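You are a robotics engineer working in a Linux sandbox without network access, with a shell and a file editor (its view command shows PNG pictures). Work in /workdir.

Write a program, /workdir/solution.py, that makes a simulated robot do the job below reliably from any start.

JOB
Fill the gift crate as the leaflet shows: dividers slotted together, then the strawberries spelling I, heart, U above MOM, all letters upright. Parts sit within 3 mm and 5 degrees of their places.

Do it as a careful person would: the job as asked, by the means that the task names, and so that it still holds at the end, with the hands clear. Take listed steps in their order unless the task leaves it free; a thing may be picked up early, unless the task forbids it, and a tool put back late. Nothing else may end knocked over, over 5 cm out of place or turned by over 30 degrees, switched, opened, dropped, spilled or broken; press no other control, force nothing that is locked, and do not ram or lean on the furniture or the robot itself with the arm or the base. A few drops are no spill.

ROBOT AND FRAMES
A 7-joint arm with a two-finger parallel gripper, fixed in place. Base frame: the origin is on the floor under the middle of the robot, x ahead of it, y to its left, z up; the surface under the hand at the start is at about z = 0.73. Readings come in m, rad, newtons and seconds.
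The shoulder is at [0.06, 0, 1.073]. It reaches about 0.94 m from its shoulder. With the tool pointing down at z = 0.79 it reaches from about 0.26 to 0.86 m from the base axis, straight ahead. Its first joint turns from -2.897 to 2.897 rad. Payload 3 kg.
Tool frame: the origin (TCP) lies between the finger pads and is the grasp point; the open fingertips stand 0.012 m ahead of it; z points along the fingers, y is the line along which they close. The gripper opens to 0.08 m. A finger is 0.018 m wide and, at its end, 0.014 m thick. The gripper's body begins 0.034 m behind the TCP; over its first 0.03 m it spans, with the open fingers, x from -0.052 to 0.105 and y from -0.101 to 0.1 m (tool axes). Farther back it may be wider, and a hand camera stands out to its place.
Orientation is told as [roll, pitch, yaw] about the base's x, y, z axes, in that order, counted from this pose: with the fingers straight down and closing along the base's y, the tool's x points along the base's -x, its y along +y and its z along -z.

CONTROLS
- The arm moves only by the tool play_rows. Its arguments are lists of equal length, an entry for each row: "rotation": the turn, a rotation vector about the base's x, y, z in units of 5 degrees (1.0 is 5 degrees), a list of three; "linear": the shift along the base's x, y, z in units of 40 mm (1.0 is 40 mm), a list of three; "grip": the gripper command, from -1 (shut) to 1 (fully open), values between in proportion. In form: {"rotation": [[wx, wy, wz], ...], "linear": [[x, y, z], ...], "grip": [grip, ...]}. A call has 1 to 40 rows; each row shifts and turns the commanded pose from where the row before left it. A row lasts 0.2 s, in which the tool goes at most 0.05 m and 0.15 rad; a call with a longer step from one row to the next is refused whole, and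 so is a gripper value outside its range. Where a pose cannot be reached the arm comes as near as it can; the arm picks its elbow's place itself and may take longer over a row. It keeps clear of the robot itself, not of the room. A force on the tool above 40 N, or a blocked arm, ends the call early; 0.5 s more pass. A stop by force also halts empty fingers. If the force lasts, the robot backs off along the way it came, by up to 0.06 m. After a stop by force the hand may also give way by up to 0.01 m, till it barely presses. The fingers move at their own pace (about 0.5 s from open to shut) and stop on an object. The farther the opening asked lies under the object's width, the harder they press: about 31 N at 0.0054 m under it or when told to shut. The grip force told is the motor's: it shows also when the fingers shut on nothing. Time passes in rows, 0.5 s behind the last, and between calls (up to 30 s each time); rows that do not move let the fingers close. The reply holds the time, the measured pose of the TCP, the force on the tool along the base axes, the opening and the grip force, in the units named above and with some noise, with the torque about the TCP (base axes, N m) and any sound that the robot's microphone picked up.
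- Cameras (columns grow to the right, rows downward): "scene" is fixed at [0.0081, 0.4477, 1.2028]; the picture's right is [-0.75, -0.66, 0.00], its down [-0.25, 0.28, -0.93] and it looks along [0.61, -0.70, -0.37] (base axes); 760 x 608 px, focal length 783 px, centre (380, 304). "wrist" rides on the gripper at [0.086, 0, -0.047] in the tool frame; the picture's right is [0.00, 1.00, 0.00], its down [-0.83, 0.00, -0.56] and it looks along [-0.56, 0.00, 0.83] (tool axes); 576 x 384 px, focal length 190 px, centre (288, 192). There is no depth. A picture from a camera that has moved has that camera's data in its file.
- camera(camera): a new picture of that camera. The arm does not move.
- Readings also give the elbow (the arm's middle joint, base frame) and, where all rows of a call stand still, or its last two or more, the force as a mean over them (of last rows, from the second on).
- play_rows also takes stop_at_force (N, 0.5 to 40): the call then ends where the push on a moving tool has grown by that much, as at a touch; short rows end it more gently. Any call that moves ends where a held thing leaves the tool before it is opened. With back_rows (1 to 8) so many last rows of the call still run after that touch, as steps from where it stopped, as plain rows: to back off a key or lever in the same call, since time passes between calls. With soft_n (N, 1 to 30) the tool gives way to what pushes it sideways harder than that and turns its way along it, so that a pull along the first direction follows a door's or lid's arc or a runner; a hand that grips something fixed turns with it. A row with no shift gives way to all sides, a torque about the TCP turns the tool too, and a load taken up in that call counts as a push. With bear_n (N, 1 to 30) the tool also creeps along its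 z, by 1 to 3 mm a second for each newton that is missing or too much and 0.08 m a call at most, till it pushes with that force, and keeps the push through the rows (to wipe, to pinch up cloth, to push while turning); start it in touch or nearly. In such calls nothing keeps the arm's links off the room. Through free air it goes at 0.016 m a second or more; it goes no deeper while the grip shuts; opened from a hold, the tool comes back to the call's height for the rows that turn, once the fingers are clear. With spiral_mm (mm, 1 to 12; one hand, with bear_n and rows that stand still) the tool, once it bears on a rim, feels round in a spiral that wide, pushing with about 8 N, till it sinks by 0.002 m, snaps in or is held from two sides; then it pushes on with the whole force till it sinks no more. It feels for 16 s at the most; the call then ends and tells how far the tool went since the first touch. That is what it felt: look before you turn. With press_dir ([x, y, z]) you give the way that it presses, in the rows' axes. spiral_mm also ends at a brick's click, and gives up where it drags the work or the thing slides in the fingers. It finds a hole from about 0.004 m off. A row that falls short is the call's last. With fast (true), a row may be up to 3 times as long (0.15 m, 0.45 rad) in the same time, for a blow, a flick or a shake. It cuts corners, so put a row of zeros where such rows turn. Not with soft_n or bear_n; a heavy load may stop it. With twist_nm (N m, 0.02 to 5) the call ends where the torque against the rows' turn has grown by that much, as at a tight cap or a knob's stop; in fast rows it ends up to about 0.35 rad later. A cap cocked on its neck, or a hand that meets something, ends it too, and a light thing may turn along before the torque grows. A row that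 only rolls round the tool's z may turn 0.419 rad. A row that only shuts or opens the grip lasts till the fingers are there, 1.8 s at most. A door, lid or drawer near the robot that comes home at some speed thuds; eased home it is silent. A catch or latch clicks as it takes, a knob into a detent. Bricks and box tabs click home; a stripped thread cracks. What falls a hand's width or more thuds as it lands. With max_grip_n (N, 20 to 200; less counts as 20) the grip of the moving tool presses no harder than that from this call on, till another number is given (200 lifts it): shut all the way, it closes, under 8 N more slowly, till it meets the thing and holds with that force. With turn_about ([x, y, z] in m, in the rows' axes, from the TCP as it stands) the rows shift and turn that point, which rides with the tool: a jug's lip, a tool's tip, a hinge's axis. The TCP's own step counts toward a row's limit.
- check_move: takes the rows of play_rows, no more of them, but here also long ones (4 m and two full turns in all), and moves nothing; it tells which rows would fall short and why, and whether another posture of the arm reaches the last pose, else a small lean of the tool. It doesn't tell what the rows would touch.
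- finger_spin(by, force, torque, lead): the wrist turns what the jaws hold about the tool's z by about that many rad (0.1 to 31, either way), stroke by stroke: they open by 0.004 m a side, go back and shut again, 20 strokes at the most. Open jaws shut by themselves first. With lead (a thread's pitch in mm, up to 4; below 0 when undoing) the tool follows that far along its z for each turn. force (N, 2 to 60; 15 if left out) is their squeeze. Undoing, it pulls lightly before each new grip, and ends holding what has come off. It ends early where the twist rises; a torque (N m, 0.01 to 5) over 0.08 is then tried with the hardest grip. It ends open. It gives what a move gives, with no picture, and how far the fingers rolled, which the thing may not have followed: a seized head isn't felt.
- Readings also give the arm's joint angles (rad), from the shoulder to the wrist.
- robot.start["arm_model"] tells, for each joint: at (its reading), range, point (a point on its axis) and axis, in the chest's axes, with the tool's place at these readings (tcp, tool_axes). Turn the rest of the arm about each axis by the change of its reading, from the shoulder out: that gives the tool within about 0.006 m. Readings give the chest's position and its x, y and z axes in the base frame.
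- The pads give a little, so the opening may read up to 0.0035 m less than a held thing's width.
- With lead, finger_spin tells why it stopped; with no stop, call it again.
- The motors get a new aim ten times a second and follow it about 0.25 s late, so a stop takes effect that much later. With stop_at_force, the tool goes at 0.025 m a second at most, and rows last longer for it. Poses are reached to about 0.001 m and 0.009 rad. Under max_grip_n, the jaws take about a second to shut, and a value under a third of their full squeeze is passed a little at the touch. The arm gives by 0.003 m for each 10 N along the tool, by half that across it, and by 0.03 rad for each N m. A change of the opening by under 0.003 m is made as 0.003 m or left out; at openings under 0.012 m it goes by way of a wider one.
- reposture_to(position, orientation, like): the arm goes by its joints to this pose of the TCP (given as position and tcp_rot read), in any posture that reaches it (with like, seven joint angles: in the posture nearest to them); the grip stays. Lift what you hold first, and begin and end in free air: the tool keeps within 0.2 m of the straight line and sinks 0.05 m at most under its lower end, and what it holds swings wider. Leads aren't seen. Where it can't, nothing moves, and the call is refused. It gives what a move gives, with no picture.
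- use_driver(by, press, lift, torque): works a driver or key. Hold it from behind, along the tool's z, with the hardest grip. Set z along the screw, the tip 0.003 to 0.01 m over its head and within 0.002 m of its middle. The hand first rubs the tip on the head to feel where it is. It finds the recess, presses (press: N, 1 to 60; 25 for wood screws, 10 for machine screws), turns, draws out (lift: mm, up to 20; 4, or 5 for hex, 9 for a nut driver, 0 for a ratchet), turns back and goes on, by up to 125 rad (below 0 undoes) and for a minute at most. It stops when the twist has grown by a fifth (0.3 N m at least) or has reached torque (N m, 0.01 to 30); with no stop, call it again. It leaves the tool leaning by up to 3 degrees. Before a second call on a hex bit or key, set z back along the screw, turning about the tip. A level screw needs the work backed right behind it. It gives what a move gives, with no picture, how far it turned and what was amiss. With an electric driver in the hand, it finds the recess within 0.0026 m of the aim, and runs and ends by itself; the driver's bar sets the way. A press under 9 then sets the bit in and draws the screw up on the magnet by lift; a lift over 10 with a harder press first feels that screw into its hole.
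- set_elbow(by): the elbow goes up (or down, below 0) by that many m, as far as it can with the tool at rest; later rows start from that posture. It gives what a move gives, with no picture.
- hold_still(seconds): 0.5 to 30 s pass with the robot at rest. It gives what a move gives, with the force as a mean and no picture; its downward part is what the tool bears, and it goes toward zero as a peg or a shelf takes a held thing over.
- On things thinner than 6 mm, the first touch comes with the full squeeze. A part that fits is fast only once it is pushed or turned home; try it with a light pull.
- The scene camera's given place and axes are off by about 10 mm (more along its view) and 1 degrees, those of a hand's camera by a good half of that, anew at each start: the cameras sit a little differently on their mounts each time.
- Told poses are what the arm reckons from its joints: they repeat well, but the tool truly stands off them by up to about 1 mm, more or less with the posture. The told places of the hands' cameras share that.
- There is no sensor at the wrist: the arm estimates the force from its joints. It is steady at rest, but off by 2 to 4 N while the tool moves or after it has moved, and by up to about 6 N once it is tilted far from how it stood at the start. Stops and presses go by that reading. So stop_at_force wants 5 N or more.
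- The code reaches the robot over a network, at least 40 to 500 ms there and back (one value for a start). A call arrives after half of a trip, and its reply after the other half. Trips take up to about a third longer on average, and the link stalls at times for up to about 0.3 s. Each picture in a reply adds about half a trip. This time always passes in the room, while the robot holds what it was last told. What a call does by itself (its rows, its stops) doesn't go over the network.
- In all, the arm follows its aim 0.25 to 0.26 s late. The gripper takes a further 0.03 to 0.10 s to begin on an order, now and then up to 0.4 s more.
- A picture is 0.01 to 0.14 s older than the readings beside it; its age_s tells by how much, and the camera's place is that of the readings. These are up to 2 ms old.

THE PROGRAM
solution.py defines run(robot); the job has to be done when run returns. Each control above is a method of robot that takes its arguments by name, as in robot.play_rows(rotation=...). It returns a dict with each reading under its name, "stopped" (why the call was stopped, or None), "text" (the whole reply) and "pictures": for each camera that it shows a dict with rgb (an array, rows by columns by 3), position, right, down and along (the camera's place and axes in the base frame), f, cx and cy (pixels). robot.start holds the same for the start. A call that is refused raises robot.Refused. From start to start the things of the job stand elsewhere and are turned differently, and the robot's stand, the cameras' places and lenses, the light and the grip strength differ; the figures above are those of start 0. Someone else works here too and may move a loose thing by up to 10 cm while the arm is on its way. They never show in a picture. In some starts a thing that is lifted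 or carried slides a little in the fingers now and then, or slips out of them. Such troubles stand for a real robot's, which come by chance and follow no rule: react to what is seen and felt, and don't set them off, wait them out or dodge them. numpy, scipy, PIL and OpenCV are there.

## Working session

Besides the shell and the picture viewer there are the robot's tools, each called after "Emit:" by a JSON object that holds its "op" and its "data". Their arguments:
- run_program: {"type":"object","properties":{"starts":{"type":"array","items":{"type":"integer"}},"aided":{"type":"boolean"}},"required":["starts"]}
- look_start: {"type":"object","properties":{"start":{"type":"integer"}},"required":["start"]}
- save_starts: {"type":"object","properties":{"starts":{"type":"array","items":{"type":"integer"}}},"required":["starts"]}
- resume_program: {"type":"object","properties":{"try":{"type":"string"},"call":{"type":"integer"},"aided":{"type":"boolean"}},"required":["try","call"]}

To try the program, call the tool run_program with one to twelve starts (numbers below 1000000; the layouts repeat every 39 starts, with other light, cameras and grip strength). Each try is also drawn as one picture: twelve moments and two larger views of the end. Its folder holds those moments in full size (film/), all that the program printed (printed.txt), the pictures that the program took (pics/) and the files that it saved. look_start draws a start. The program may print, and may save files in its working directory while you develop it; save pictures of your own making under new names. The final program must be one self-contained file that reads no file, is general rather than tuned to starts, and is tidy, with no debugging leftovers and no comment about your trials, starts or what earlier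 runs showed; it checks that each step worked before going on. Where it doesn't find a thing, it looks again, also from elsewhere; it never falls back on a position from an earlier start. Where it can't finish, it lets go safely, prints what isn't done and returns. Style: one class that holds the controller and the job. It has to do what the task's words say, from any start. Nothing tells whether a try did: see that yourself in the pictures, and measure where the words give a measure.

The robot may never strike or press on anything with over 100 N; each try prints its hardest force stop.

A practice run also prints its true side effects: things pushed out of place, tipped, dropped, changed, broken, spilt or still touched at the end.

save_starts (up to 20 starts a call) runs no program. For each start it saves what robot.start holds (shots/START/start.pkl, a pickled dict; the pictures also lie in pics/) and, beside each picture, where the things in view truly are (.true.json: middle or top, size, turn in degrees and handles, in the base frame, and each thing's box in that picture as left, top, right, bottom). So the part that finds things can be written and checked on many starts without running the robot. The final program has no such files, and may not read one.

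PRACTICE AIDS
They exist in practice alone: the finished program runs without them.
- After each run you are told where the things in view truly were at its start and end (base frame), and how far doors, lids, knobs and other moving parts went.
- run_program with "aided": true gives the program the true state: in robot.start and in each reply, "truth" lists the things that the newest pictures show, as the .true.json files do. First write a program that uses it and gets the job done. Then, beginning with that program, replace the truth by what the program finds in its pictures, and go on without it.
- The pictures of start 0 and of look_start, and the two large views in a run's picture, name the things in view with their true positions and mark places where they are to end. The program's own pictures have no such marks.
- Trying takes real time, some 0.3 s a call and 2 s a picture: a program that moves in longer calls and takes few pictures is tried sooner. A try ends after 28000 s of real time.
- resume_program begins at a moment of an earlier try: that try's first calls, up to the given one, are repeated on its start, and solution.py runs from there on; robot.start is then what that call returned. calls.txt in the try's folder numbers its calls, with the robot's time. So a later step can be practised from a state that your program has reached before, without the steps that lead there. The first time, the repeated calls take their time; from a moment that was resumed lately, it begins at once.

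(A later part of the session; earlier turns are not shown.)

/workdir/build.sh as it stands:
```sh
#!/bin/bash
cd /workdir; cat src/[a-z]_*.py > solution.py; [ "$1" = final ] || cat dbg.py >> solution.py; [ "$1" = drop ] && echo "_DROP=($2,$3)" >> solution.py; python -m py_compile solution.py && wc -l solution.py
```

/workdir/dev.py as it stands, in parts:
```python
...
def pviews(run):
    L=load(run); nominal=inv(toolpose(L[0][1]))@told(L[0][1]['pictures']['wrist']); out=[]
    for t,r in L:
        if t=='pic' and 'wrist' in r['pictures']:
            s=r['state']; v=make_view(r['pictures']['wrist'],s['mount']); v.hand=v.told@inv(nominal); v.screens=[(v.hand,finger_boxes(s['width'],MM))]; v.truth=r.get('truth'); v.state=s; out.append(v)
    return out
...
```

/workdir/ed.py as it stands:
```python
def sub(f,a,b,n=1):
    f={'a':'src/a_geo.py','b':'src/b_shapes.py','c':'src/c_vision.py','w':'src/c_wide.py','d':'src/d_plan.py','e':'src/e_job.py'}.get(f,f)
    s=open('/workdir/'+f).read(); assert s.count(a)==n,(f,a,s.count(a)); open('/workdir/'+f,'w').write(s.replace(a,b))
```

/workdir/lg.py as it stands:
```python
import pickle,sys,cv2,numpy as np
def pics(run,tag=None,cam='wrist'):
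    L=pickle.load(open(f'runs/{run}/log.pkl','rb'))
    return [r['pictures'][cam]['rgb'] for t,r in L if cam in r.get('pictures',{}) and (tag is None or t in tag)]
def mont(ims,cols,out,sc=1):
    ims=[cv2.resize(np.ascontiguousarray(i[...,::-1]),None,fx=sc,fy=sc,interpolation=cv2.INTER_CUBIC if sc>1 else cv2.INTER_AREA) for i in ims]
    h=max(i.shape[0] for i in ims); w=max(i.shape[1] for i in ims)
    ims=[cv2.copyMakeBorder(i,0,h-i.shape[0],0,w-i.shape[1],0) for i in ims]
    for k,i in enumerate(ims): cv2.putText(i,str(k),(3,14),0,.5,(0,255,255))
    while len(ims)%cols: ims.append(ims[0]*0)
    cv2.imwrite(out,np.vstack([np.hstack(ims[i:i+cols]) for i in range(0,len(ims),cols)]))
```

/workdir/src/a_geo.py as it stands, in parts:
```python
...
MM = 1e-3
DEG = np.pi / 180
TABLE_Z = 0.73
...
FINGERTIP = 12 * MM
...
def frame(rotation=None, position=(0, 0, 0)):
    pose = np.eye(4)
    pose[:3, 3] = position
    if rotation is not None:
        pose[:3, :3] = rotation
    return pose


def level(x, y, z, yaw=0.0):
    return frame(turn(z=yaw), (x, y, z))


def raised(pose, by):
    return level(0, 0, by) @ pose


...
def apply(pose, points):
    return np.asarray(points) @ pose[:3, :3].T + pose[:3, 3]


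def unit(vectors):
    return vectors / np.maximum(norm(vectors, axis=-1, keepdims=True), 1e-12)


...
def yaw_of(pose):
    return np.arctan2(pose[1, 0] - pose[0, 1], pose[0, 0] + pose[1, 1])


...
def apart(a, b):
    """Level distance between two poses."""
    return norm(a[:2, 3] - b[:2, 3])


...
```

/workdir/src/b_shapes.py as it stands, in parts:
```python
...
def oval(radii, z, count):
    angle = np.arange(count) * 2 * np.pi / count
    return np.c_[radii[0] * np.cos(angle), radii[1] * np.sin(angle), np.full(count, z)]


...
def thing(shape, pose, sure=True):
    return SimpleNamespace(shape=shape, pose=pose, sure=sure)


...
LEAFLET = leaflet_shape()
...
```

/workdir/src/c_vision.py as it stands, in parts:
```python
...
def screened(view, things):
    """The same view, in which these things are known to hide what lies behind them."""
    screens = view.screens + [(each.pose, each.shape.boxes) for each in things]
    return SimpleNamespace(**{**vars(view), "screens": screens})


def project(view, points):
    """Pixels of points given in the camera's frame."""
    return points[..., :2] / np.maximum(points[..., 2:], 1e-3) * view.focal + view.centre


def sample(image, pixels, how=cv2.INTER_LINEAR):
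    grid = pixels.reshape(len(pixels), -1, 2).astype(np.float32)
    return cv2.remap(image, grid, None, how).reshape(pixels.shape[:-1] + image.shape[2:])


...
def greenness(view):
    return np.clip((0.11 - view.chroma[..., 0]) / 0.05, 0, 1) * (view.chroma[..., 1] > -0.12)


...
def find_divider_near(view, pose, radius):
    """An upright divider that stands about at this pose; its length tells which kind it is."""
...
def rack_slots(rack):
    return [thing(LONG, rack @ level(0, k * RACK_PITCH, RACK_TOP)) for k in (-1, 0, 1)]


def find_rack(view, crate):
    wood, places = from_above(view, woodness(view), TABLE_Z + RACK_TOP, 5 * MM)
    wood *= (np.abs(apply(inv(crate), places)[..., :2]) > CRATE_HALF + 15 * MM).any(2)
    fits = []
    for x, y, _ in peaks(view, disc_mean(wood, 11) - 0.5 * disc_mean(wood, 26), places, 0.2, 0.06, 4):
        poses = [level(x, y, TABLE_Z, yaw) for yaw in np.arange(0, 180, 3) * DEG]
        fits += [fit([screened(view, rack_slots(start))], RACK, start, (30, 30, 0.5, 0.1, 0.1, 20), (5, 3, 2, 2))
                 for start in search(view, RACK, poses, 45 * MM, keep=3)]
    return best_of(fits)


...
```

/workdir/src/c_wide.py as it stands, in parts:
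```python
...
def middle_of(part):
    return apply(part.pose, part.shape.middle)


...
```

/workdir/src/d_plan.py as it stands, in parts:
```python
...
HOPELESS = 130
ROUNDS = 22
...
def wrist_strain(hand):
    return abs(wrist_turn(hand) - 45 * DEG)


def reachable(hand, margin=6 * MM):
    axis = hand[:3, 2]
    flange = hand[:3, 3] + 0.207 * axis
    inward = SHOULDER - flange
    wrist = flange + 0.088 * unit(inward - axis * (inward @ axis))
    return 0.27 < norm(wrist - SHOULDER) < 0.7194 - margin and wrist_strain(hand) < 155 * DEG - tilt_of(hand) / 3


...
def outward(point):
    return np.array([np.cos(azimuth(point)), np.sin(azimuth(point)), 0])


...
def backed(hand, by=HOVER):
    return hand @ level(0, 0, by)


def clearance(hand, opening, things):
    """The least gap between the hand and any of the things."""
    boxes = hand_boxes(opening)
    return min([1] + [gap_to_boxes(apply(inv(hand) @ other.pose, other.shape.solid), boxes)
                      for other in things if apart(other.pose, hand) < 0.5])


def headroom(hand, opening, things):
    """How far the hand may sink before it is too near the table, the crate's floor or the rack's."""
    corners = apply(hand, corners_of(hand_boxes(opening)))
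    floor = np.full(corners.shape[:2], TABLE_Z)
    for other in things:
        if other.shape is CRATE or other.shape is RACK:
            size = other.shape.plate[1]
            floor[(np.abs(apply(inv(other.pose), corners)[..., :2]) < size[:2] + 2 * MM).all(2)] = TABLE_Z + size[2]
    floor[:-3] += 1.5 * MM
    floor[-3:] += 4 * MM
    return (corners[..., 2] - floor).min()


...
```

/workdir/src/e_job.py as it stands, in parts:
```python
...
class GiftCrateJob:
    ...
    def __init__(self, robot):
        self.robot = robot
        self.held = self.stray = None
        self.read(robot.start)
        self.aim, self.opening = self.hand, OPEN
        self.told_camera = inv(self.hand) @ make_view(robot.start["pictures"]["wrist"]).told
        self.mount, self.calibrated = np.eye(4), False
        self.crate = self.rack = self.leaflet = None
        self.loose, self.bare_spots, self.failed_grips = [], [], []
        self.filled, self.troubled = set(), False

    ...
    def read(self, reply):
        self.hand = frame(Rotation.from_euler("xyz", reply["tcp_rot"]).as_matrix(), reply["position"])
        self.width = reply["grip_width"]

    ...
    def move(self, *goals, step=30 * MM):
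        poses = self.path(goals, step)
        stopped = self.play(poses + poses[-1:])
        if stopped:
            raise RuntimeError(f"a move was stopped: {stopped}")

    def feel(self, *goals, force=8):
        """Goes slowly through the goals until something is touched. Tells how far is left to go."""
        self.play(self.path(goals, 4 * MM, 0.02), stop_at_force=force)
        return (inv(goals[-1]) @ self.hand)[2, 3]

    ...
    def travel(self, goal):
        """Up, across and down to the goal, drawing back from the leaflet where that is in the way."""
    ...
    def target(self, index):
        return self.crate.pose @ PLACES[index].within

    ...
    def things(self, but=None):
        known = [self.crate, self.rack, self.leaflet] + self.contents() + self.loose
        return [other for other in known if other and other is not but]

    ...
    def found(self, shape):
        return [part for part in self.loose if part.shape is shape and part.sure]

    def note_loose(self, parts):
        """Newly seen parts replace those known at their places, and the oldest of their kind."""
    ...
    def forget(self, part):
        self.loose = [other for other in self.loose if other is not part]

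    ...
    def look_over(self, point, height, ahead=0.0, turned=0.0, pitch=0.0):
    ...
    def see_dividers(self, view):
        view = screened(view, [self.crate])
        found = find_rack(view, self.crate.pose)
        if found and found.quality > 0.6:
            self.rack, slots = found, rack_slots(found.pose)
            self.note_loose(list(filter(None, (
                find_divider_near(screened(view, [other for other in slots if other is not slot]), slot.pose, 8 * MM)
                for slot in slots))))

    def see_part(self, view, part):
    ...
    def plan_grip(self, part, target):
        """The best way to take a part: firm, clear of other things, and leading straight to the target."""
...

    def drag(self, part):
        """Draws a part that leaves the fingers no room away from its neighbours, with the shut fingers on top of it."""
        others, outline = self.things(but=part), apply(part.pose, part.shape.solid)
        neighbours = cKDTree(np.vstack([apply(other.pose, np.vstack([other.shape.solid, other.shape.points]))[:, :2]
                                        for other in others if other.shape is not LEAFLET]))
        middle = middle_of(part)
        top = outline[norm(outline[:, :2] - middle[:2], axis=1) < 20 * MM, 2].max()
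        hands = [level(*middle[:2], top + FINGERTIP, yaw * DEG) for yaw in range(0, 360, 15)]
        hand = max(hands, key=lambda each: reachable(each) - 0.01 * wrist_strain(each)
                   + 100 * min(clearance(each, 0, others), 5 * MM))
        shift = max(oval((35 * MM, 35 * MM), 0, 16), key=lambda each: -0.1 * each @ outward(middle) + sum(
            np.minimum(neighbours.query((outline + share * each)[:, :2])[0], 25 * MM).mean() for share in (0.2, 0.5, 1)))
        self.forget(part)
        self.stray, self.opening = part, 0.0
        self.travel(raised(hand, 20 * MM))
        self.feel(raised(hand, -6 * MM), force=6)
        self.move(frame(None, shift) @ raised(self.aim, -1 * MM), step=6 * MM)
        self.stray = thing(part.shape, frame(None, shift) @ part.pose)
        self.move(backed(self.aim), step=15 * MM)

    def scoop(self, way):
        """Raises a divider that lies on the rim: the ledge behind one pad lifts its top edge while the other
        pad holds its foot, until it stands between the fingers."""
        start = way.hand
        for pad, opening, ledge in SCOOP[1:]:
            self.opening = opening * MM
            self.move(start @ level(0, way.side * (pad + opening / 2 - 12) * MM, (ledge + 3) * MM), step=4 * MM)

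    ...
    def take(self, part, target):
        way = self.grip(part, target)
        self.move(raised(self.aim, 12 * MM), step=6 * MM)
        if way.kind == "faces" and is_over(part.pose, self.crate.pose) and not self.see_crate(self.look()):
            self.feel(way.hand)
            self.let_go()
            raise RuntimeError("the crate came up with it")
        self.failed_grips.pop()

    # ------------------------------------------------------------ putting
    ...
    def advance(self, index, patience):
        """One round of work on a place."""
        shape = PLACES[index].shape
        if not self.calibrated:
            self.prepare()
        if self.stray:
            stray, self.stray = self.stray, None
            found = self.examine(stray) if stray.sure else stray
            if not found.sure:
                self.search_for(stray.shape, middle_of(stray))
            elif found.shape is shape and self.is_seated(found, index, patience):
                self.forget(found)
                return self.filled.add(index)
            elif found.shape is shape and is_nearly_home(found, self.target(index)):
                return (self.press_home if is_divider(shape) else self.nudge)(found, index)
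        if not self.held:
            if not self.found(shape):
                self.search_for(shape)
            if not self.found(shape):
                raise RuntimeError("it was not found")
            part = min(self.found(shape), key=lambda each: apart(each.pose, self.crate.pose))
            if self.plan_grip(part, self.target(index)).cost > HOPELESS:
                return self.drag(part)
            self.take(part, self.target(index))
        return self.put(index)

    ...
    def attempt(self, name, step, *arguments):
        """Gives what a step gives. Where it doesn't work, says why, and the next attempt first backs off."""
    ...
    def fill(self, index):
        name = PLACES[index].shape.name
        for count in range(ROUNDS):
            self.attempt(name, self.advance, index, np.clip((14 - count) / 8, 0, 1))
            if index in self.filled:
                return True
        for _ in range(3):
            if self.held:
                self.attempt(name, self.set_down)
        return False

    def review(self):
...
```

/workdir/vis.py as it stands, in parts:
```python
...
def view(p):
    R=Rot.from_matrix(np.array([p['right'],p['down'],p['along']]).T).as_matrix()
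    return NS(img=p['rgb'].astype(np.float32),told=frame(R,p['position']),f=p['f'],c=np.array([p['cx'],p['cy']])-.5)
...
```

```bash
cd /workdir; ./tr.sh 022_start8 0 60 | cut -c1-170;  grep -m1 -A8 'feel' runs/022_start8/trace.txt
```

```text
227
2/0 run()
2/0 fill(0)
8/3 search_for(long)
10/4 see_dividers (short<318 539 732> q0.75 e0.75 m1.00)
12/5 see_dividers (short<318 539 732> q0.75 e0.75 m1.00)
18/8 see_dividers (short<318 539 732> q0.75 e0.75 m1.00)
24/11 = long<383 420 745 y55 t27> q0.27 e0.29 m0.65 TRUTH d[-83.1, 40.2, 7.9] tilt0 dyaw90
30/14 see_dividers (short<318 539 732> q0.75 e0.75 m1.00)
30/14 = long<446 304 749 y-34 t12> q0.38 e0.38 m0.87 TRUTH d[-23.8, -69.9, 12.7] tilt0 dyaw-0
36/17 = long<437 309 738 y145 t5> q0.34 e0.40 m0.60 TRUTH d[-32.6, -66.9, 1.9] tilt0 dyaw-0
42/20 see_dividers (short<318 539 732> q0.75 e0.75 m1.00)
54/26 see_dividers (short<318 539 732> q0.75 e0.75 m1.00)
66/32 see_dividers (short<318 539 732> q0.75 e0.75 m1.00)
78/38 see_dividers (short<318 539 732> q0.75 e0.75 m1.00)
90/44 see_dividers (short<318 539 732> q0.75 e0.75 m1.00)
96/47 = long<458 343 755 y-18 t14> q0.11 e0.11 m0.95 TRUTH d[-16.0, -33.1, 19.5] tilt0 dyaw15
102/50 see_dividers (short<318 539 732> q0.75 e0.75 m1.00)
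108/53 fill(1)
108/53 plan_grip edges c30 o36 <300 548 744 y119 t1>
108/53 grip(short<318 539 732 y118 t91> q0.75 e0.75 m1.00, <448 393 735 y55 t0>)
108/53 plan_grip edges c30 o36 <300 548 744 y119 t1>
110/54 see_part short<318 539 732 y118 t91> q0.75 e0.75 m1.00 TRUTH d[0.5, -1.1, 0.6] tilt90 dyaw0
110/54 plan_grip edges c30 o36 <300 548 744 y119 t1>
113/54 = 0.0055
113/54 !! grip: ('the fingers met something on their way down')
113/54 !! take: ('the fingers met something on their way down')
113/54 fill(2)
120/57 is_seated False off 253.1mm 106.7deg rel [48.4, 245.1, -2.8, 63.2]
120/57 plan_grip edges c32 o36 <293 559 744 y119 t0>
120/57 grip(short<319 539 732 y119 t90> q0.89 e0.89 m1.00, <494 361 735 y55 t0>)
120/57 plan_grip edges c32 o36 <293 559 744 y119 t0>
122/58 see_part short<319 539 732 y119 t90> q0.89 e0.89 m1.00 TRUTH d[0.6, -1.2, 0.3] tilt90 dyaw0
122/58 plan_grip edges c32 o36 <293 559 744 y119 t0>
125/58 = 0.0059
125/58 !! grip: ('the fingers met something on their way down')
125/58 !! take: ('the fingers met something on their way down')
132/61 is_seated False off 253.1mm 106.6deg rel [48.4, 245.2, -2.5, 63.2]
132/61 plan_grip edges c34 o36 <289 568 743 y119 t0>
132/61 grip(short<319 539 732 y119 t90> q0.81 e0.81 m1.00, <494 361 735 y55 t0>)
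132/61 plan_grip edges c34 o36 <289 568 743 y119 t0>
134/62 see_part short<319 539 732 y119 t90> q0.81 e0.81 m1.00 TRUTH d[0.5, -1.1, 0.6] tilt90 dyaw0
134/62 plan_grip edges c34 o36 <289 568 743 y119 t0>
137/62 = 0.0061
137/62 !! grip: ('the fingers met something on their way down')
137/62 !! take: ('the fingers met something on their way down')
144/65 is_seated False off 253.1mm 107.0deg rel [48.5, 245.1, -3.1, 63.2]
144/65 plan_grip edges c35 o36 <284 577 744 y119 t1>
144/65 grip(short<319 539 732 y119 t91> q0.82 e0.82 m0.99, <494 361 735 y55 t0>)
144/65 plan_grip edges c35 o36 <284 577 744 y119 t1>
146/66 see_part short<319 539 732 y119 t91> q0.82 e0.82 m0.99 TRUTH d[0.7, -1.1, -0.0] tilt90 dyaw0
146/66 plan_grip edges c35 o36 <284 577 744 y119 t1>
149/66 = 0.0054
149/66 !! grip: ('the fingers met something on their way down')
149/66 !! take: ('the fingers met something on their way down')
156/69 is_seated False off 253.1mm 106.7deg rel [48.3, 245.2, -3.1, 63.0]
156/69 plan_grip edges c36 o36 <318 516 744 y119 t1>
156/69 grip(short<319 539 732 y118 t91> q0.84 e0.84 m1.00, <494 361 735 y55 t0>)
156/69 plan_grip edges c36 o36 <318 516 744 y119 t1>
158/70 see_part short<319 539 732 y118 t91> q0.84 e0.84 m1.00 TRUTH d[0.5, -1.2, 0.1] tilt90 dyaw0
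158/70 plan_grip edges c36 o36 <318 516 744 y119 t1>
        feel(<300.1 548.7 744.2 y119.1 t1.1>)
          #113 t623 play_rows rows 8 -> [300.6, 548.5, 749.7] y119.2 w36.0 gf0 F[-2.0, -4.0, 0.0] stopped in row 8: the force on the tool changed by as much a 
        = 0.0055
      !! grip: RuntimeError('the fingers met something on their way down')
    !! take: RuntimeError('the fingers met something on their way down')
  = True
  fill(2)
    back_off()
      #114 t625 play_rows rows 5 -> [299.9, 547.6, 779.4] y119.2 w36.0 gf0 F[0.0, -3.0, -2.0]  
```

```bash
cd /workdir; cat > t23.py <<'E'
from dev import *
V=pviews('022_start8'); last=None
for k,v in enumerate(V):
    r=v.state['rack']; s=None if r is None else (tuple((r[:3,3]*1e3).round(1)),round(yaw_of(r)/DEG,1))
    if s!=last: print(k,s); last=s
E
python t23.py
```

```text
0 ((np.float64(349.7), np.float64(613.5), np.float64(729.8)), np.float64(120.6))
5 ((np.float64(348.3), np.float64(612.6), np.float64(729.7)), np.float64(119.0))
6 ((np.float64(87.2), np.float64(917.0), np.float64(730.0)), np.float64(44.6))
9 ((np.float64(347.1), np.float64(611.8), np.float64(729.8)), np.float64(119.0))
15 ((np.float64(348.4), np.float64(613.0), np.float64(729.6)), np.float64(119.0))
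21 ((np.float64(346.3), np.float64(610.8), np.float64(729.9)), np.float64(117.7))
33 ((np.float64(346.0), np.float64(611.2), np.float64(729.5)), np.float64(118.3))
39 ((np.float64(347.6), np.float64(612.5), np.float64(729.2)), np.float64(119.0))
51 ((np.float64(691.1), np.float64(225.0), np.float64(730.0)), np.float64(134.7))
```

```bash
cd /workdir; cat > e3.py <<'E'
from ed import sub
sub('e','''            self.rack, slots = found, rack_slots(found.pose)
            self.note_loose(list(filter(None, (
                find_divider_near(screened(view, [other for other in slots if other is not slot]), slot.pose, 8 * MM)
                for slot in slots))))
''','''            standing = find_dividers_in(view, found.pose)
            if standing or not self.rack or apart(found.pose, self.rack.pose) < 0.12:
                self.rack = found
            self.note_loose(standing)
''')
sub('c','''def find_rack(view, crate):''','''def find_dividers_in(view, rack):
    slots = rack_slots(rack)
    fits = [find_divider_near(screened(view, [other for other in slots if other is not slot]), slot.pose, 8 * MM)
            for slot in slots]
    return [found for found in fits if found]


def find_rack(view, crate):''')
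s=open('src/e_job.py').read()
a=s.index('    def drag(self'); b=s.index('    def scoop(')
s=s[:a]+'''    def drag(self, part):
        """Draws a part that leaves the fingers no room towards free table, with the shut fingers on top of it."""
        others, middle = self.things(but=part), middle_of(part)
        shift = way_out(self.look_over(middle, 0.17), part, others)
        outline = apply(part.pose, part.shape.solid)
        top = outline[norm(outline[:, :2] - middle[:2], axis=1) < 20 * MM, 2].max()
        hand = roomiest([level(*middle[:2], top + FINGERTIP, yaw * DEG) for yaw in range(0, 360, 15)], 0, others)
        self.forget(part)
        self.stray, self.opening, self.failed_grips = part, 0.0, []
        self.travel(raised(hand, 20 * MM))
        self.feel(raised(hand, -6 * MM), force=6)
        self.move(shift @ raised(self.aim, -1 * MM), step=6 * MM)
        self.stray = thing(part.shape, shift @ part.pose)
        self.move(backed(self.aim), step=15 * MM)

'''+s[b:]
open('src/e_job.py','w').write(s)
sub('e','''        hand = max(hands, key=lambda each: reachable(each) - 0.01 * wrist_strain(each)
                   + 100 * min(clearance(each, 40 * MM, self.things()), 5 * MM))
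''','''        hand = roomiest(hands, 40 * MM, self.things())
''')
sub('d','''def headroom(hand''','''def roomiest(hands, opening, things):
    return max(hands, key=lambda hand: reachable(hand) - 0.01 * wrist_strain(hand)
               + 100 * min(clearance(hand, opening, things), 5 * MM))


def way_out(view, part, others):
    """The level shift that takes a part onto bare table, and away from the known things."""
    outline, green = apply(part.pose, part.shape.solid), greenness(view).astype(np.float32)
    edges = cKDTree(np.vstack([apply(other.pose, other.shape.solid if other.shape is LEAFLET else other.shape.points)[:, :2]
                               for other in others]))

    def room(shift):
        swept = np.vstack([outline + share * shift for share in (0.3, 0.7, 1.1, 1.5)])
        bare = sample(green, project(view, apply(inv(view.pose), swept * [1, 1, 0] + [0, 0, TABLE_Z]))).mean()
        return bare + np.minimum(edges.query(swept[:, :2])[0] / (25 * MM), 1).mean() - 2 * shift @ outward(outline[0])
    return frame(None, max(oval((35 * MM, 35 * MM), 0, 16), key=room))


def headroom(hand''')
sub('e','''            if self.plan_grip(part, self.target(index)).cost > HOPELESS:''','''            if len(self.failed_grips) >= 3 or self.plan_grip(part, self.target(index)).cost > HOPELESS:''')
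sub('e','''        self.failed_grips.pop()
        goal =''','''        self.failed_grips = []
        goal =''')
sub('e','''        self.failed_grips.pop()
''','''        self.failed_grips = []
''')
sub('e','''        for count in range(ROUNDS):
            self.attempt(name, self.advance, index, np.clip((14 - count) / 8, 0, 1))
            if index in self.filled:
                return True
        for _ in range(3):
            if self.held:
                self.attempt(name, self.set_down)
        return False
''','''        for count in range(ROUNDS):
            if index not in self.filled:
                self.attempt(name, self.advance, index, np.clip((14 - count) / 8, 0, 1))
        for _ in range(3):
            if self.held:
                self.attempt(name, self.set_down)
        self.failed_grips = []
        return index in self.filled
''')
E
python e3.py; python mkres.py 020_start8 139 g8
```

```text
ok
```

Emit:
{"op": "resume_program", "data": {"try": "020_start8", "call": 139, "aided": true}}

```text
start 8: the program ran to its end; ended at 1015 s after 267 calls; force stops 0; side effects: none; picture: runs/023_start8/film.png
truly, at the start (base frame, m): gift crate middle [0.47, 0.376, 0.745], turned -34.0 degrees; long divider middle [0.381, 0.632, 0.75], turned -60.0 degrees; short divider middle [0.311, 0.593, 0.75], turned -60.0 degrees; short divider middle [0.346, 0.613, 0.75], turned -60.0 degrees; white letter strawberry middle [0.751, 0.165, 0.753], turned -31.0 degrees; red heart strawberry middle [0.637, 0.249, 0.753], turned -146.0 degrees; pink letter strawberry middle [0.709, 0.32, 0.752], turned -37.0 degrees; brown letter strawberry middle [0.759, 0.27, 0.753], turned -57.0 degrees; beige letter strawberry middle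 [0.807, 0.221, 0.753], turned -23.0 degrees; brown letter strawberry middle [0.702, 0.214, 0.753], turned -40.0 degrees; divider rack middle [0.346, 0.613, 0.738], turned -60.0 degrees; baking tray middle [0.729, 0.241, 0.735], turned -45.0 degrees; crate leaflet middle [0.688, 0.648, 0.863], turned -39.0 degrees
truly, at the end (base frame, m): gift crate middle [0.471, 0.378, 0.745], turned -34.0 degrees; long divider middle [0.471, 0.377, 0.748], turned -34.0 degrees; short divider middle [0.306, 0.534, 0.732], turned -62.0 degrees; short divider middle [0.447, 0.393, 0.748], turned -124.0 degrees; white letter strawberry middle [0.751, 0.165, 0.753], turned -31.0 degrees; red heart strawberry middle [0.637, 0.249, 0.753], turned -146.0 degrees; pink letter strawberry middle [0.709, 0.32, 0.752], turned -37.0 degrees; brown letter strawberry middle [0.759, 0.27, 0.753], turned -57.0 degrees; beige letter strawberry middle [0.807, 0.221, 0.753], turned -23.0 degrees; brown letter strawberry middle [0.702, 0.214, 0.753], turned -40.0 degrees; divider rack middle [0.345, 0.614, 0.738], turned -62.0 degrees; crate leaflet middle [0.688, 0.648, 0.863], turned -39.0 degrees
Not in place: short divider, berry I, berry heart, berry U, berry M, berry O, berry M.
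ERR 1,-1,0/0 -1,0,0/0 -1,56,0/0 407,-55,-2/3 210,-49,-2/-112 pink? 339,26,-2/-6 366,91,-2/11 227,26,-2/-6
calls 267 pics 89 cpu 52
```

```bash
cd /workdir; grep -m1 -A32 'drag' runs/023_start8/trace.txt | cut -c1-170
```

```text
    drag(short divider<319.1 539.8 732.6 y119.0 t91.1> q0.74 e0.74 m1.00)
      #9 t326 play_rows rows 15 -> [309.3, 533.9, 900.5] y65.2 w79.9 gf0 F[-1.0, -1.0, -0.0]  
      #10 PIC 4
      #11 t333 play_rows rows 9 -> [308.2, 533.5, 766.7] y104.9 w0.0 gf27 F[-0.0, -2.0, -1.0]  
      feel(<308.6 534.0 740.6 y105.0 t0.0>)
        #12 t335 play_rows rows 7 -> [308.0, 533.7, 750.4] y105.0 w0.0 gf27 F[-1.0, -3.0, 1.0] stopped in row 6: the force on the tool changed by as much a 
      = 0.0098
      #13 t337 play_rows rows 7 -> [283.7, 509.7, 749.3] y104.9 w0.0 gf27 F[-2.0, -2.0, -2.0]  
      #14 t339 play_rows rows 5 -> [283.7, 509.0, 796.8] y104.9 w0.0 gf27 F[-1.0, -1.0, -1.0]  
    examine(short divider<294.3 515.1 732.6 y119.0 t91.1>)
      look_around([0.284, 0.509, 0.732], 0.1100)
        #15 t342 play_rows rows 10 -> [284.7, 508.9, 839.4] y156.3 w79.7 gf0 F[-3.0, -1.0, -1.0]  
        #16 PIC 5
        #17 t347 play_rows rows 14 -> [284.6, 509.4, 839.5] y71.5 w79.7 gf0 F[-0.0, -2.0, -2.0]  
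        #18 PIC 6
        #19 t351 play_rows rows 14 -> [284.9, 509.2, 839.6] y-13.7 w79.7 gf0 F[-1.0, -3.0, -0.0]  
        #20 PIC 7
      = (view, view, view)
      find_in((view, view, view), short divider<294.3 515.1 732.6 y119.0 t91.1>, 0.0300) = short divider<319.3 539.7 732.3 y119.0 t91.2> q0.98 e0.98 m1.00 TRUTH d[0.8, -1
    = short divider<319.3 539.7 732.3 y119.0 t91.2> q0.98 e0.98 m1.00
    is_seated(short divider<319.3 539.7 732.3 y119.0 t91.2> q0.98 e0.98 m1.00, 2, 1.0000) = False off 253.2mm 106.9deg rel [48.8, 245.2, -3.4, 63.1]
    plan_grip(short divider<319.3 539.7 732.3 y119.0 t91.2> q0.98 e0.98 m1.00, <494.6 361.4 735.8 y55.8 t0.1>) = ns
    drag(short divider<319.3 539.7 732.3 y119.0 t91.2> q0.98 e0.98 m1.00)
      #21 t357 play_rows rows 13 -> [309.7, 534.3, 900.0] y64.6 w79.7 gf0 F[-1.0, -2.0, -2.0]  
      #22 PIC 8
      #23 t365 play_rows rows 10 -> [308.9, 534.6, 765.8] y105.0 w0.0 gf0 F[0.0, -3.0, -1.0]  
      feel(<308.8 533.8 740.3 y105.0 t0.0>)
        #24 t367 play_rows rows 7 -> [308.7, 534.1, 750.4] y105.0 w0.0 gf0 F[-1.0, -3.0, 3.0] stopped in row 6: the force on the tool changed by as much a 
      = 0.0101
      #25 t369 play_rows rows 7 -> [284.8, 509.5, 748.7] y105.0 w0.0 gf0 F[-1.0, -0.0, 1.0]  
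      #26 t371 play_rows rows 5 -> [284.7, 509.3, 797.1] y104.9 w0.0 gf0 F[-1.0, -1.0, -1.0]  
    examine(short divider<294.5 514.9 732.3 y119.0 t91.2>)
      look_around([0.284, 0.509, 0.732], 0.1100)
```

```bash
cd /workdir; cat > e4.py <<'E'
from ed import sub
sub('b','solid=np.array(cleats), plate','solid=np.vstack([cleats, points]), plate')
sub('e','''        hand = roomiest([level(*middle[:2], top + FINGERTIP, yaw * DEG) for yaw in range(0, 360, 15)], 0, others)
''','''        spot = middle[:2] + 6 * MM * unit(shift[:2, 3])
        hand = roomiest([level(*spot, top + FINGERTIP, yaw * DEG) for yaw in range(0, 360, 10)], 0, others)
''')
E
python e4.py; python mkres.py 020_start8 139 g8
```

```text
ok
```

Emit:
{"op": "resume_program", "data": {"try": "020_start8", "call": 139, "aided": true}}

```text
start 8: the program ran to its end; ended at 805 s after 220 calls; force stops 0; side effects: none; picture: runs/024_start8/film.png
truly, at the start (base frame, m): gift crate middle [0.47, 0.376, 0.745], turned -34.0 degrees; long divider middle [0.381, 0.632, 0.75], turned -60.0 degrees; short divider middle [0.311, 0.593, 0.75], turned -60.0 degrees; short divider middle [0.346, 0.613, 0.75], turned -60.0 degrees; white letter strawberry middle [0.751, 0.165, 0.753], turned -31.0 degrees; red heart strawberry middle [0.637, 0.249, 0.753], turned -146.0 degrees; pink letter strawberry middle [0.709, 0.32, 0.752], turned -37.0 degrees; brown letter strawberry middle [0.759, 0.27, 0.753], turned -57.0 degrees; beige letter strawberry middle [0.807, 0.221, 0.753], turned -23.0 degrees; brown letter strawberry middle [0.702, 0.214, 0.753], turned -40.0 degrees; divider rack middle [0.346, 0.613, 0.738], turned -60.0 degrees; baking tray middle [0.729, 0.241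, 0.735], turned -45.0 degrees; crate leaflet middle [0.688, 0.648, 0.863], turned -39.0 degrees
truly, at the end (base frame, m): gift crate middle [0.47, 0.376, 0.745], turned -34.0 degrees; long divider middle [0.47, 0.376, 0.748], turned -34.0 degrees; short divider middle [0.494, 0.361, 0.748], turned -124.0 degrees; short divider middle [0.447, 0.391, 0.748], turned -124.0 degrees; white letter strawberry middle [0.444, 0.436, 0.755], turned -33.0 degrees; red heart strawberry middle [0.489, 0.404, 0.755], turned -34.0 degrees; pink letter strawberry middle [0.536, 0.372, 0.754], turned -33.0 degrees; brown letter strawberry middle [0.498, 0.317, 0.755], turned -33.0 degrees; beige letter strawberry middle [0.453, 0.349, 0.755], turned -34.0 degrees; brown letter strawberry middle [0.405, 0.379, 0.755], turned -33.0 degrees; divider rack middle [0.347, 0.613, 0.738], turned -61.0 degrees; baking tray middle [0.729, 0.241, 0.735], turned -45.0 degrees; crate leaflet middle [0.688, 0.648, 0.863], turned -39.0 degrees
The crate is filled.
ERR 0,-0,0/0 -0,-1,0/0 1,-0,0/0 1,0,0/1 0,-1,0/0 1,-1,0/1 0,-1,0/1 1,1,0/0 0,-0,0/1
calls 220 pics 61 cpu 30
```

```bash
cd /workdir; ./build.sh
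```

```text
1952 solution.py
```

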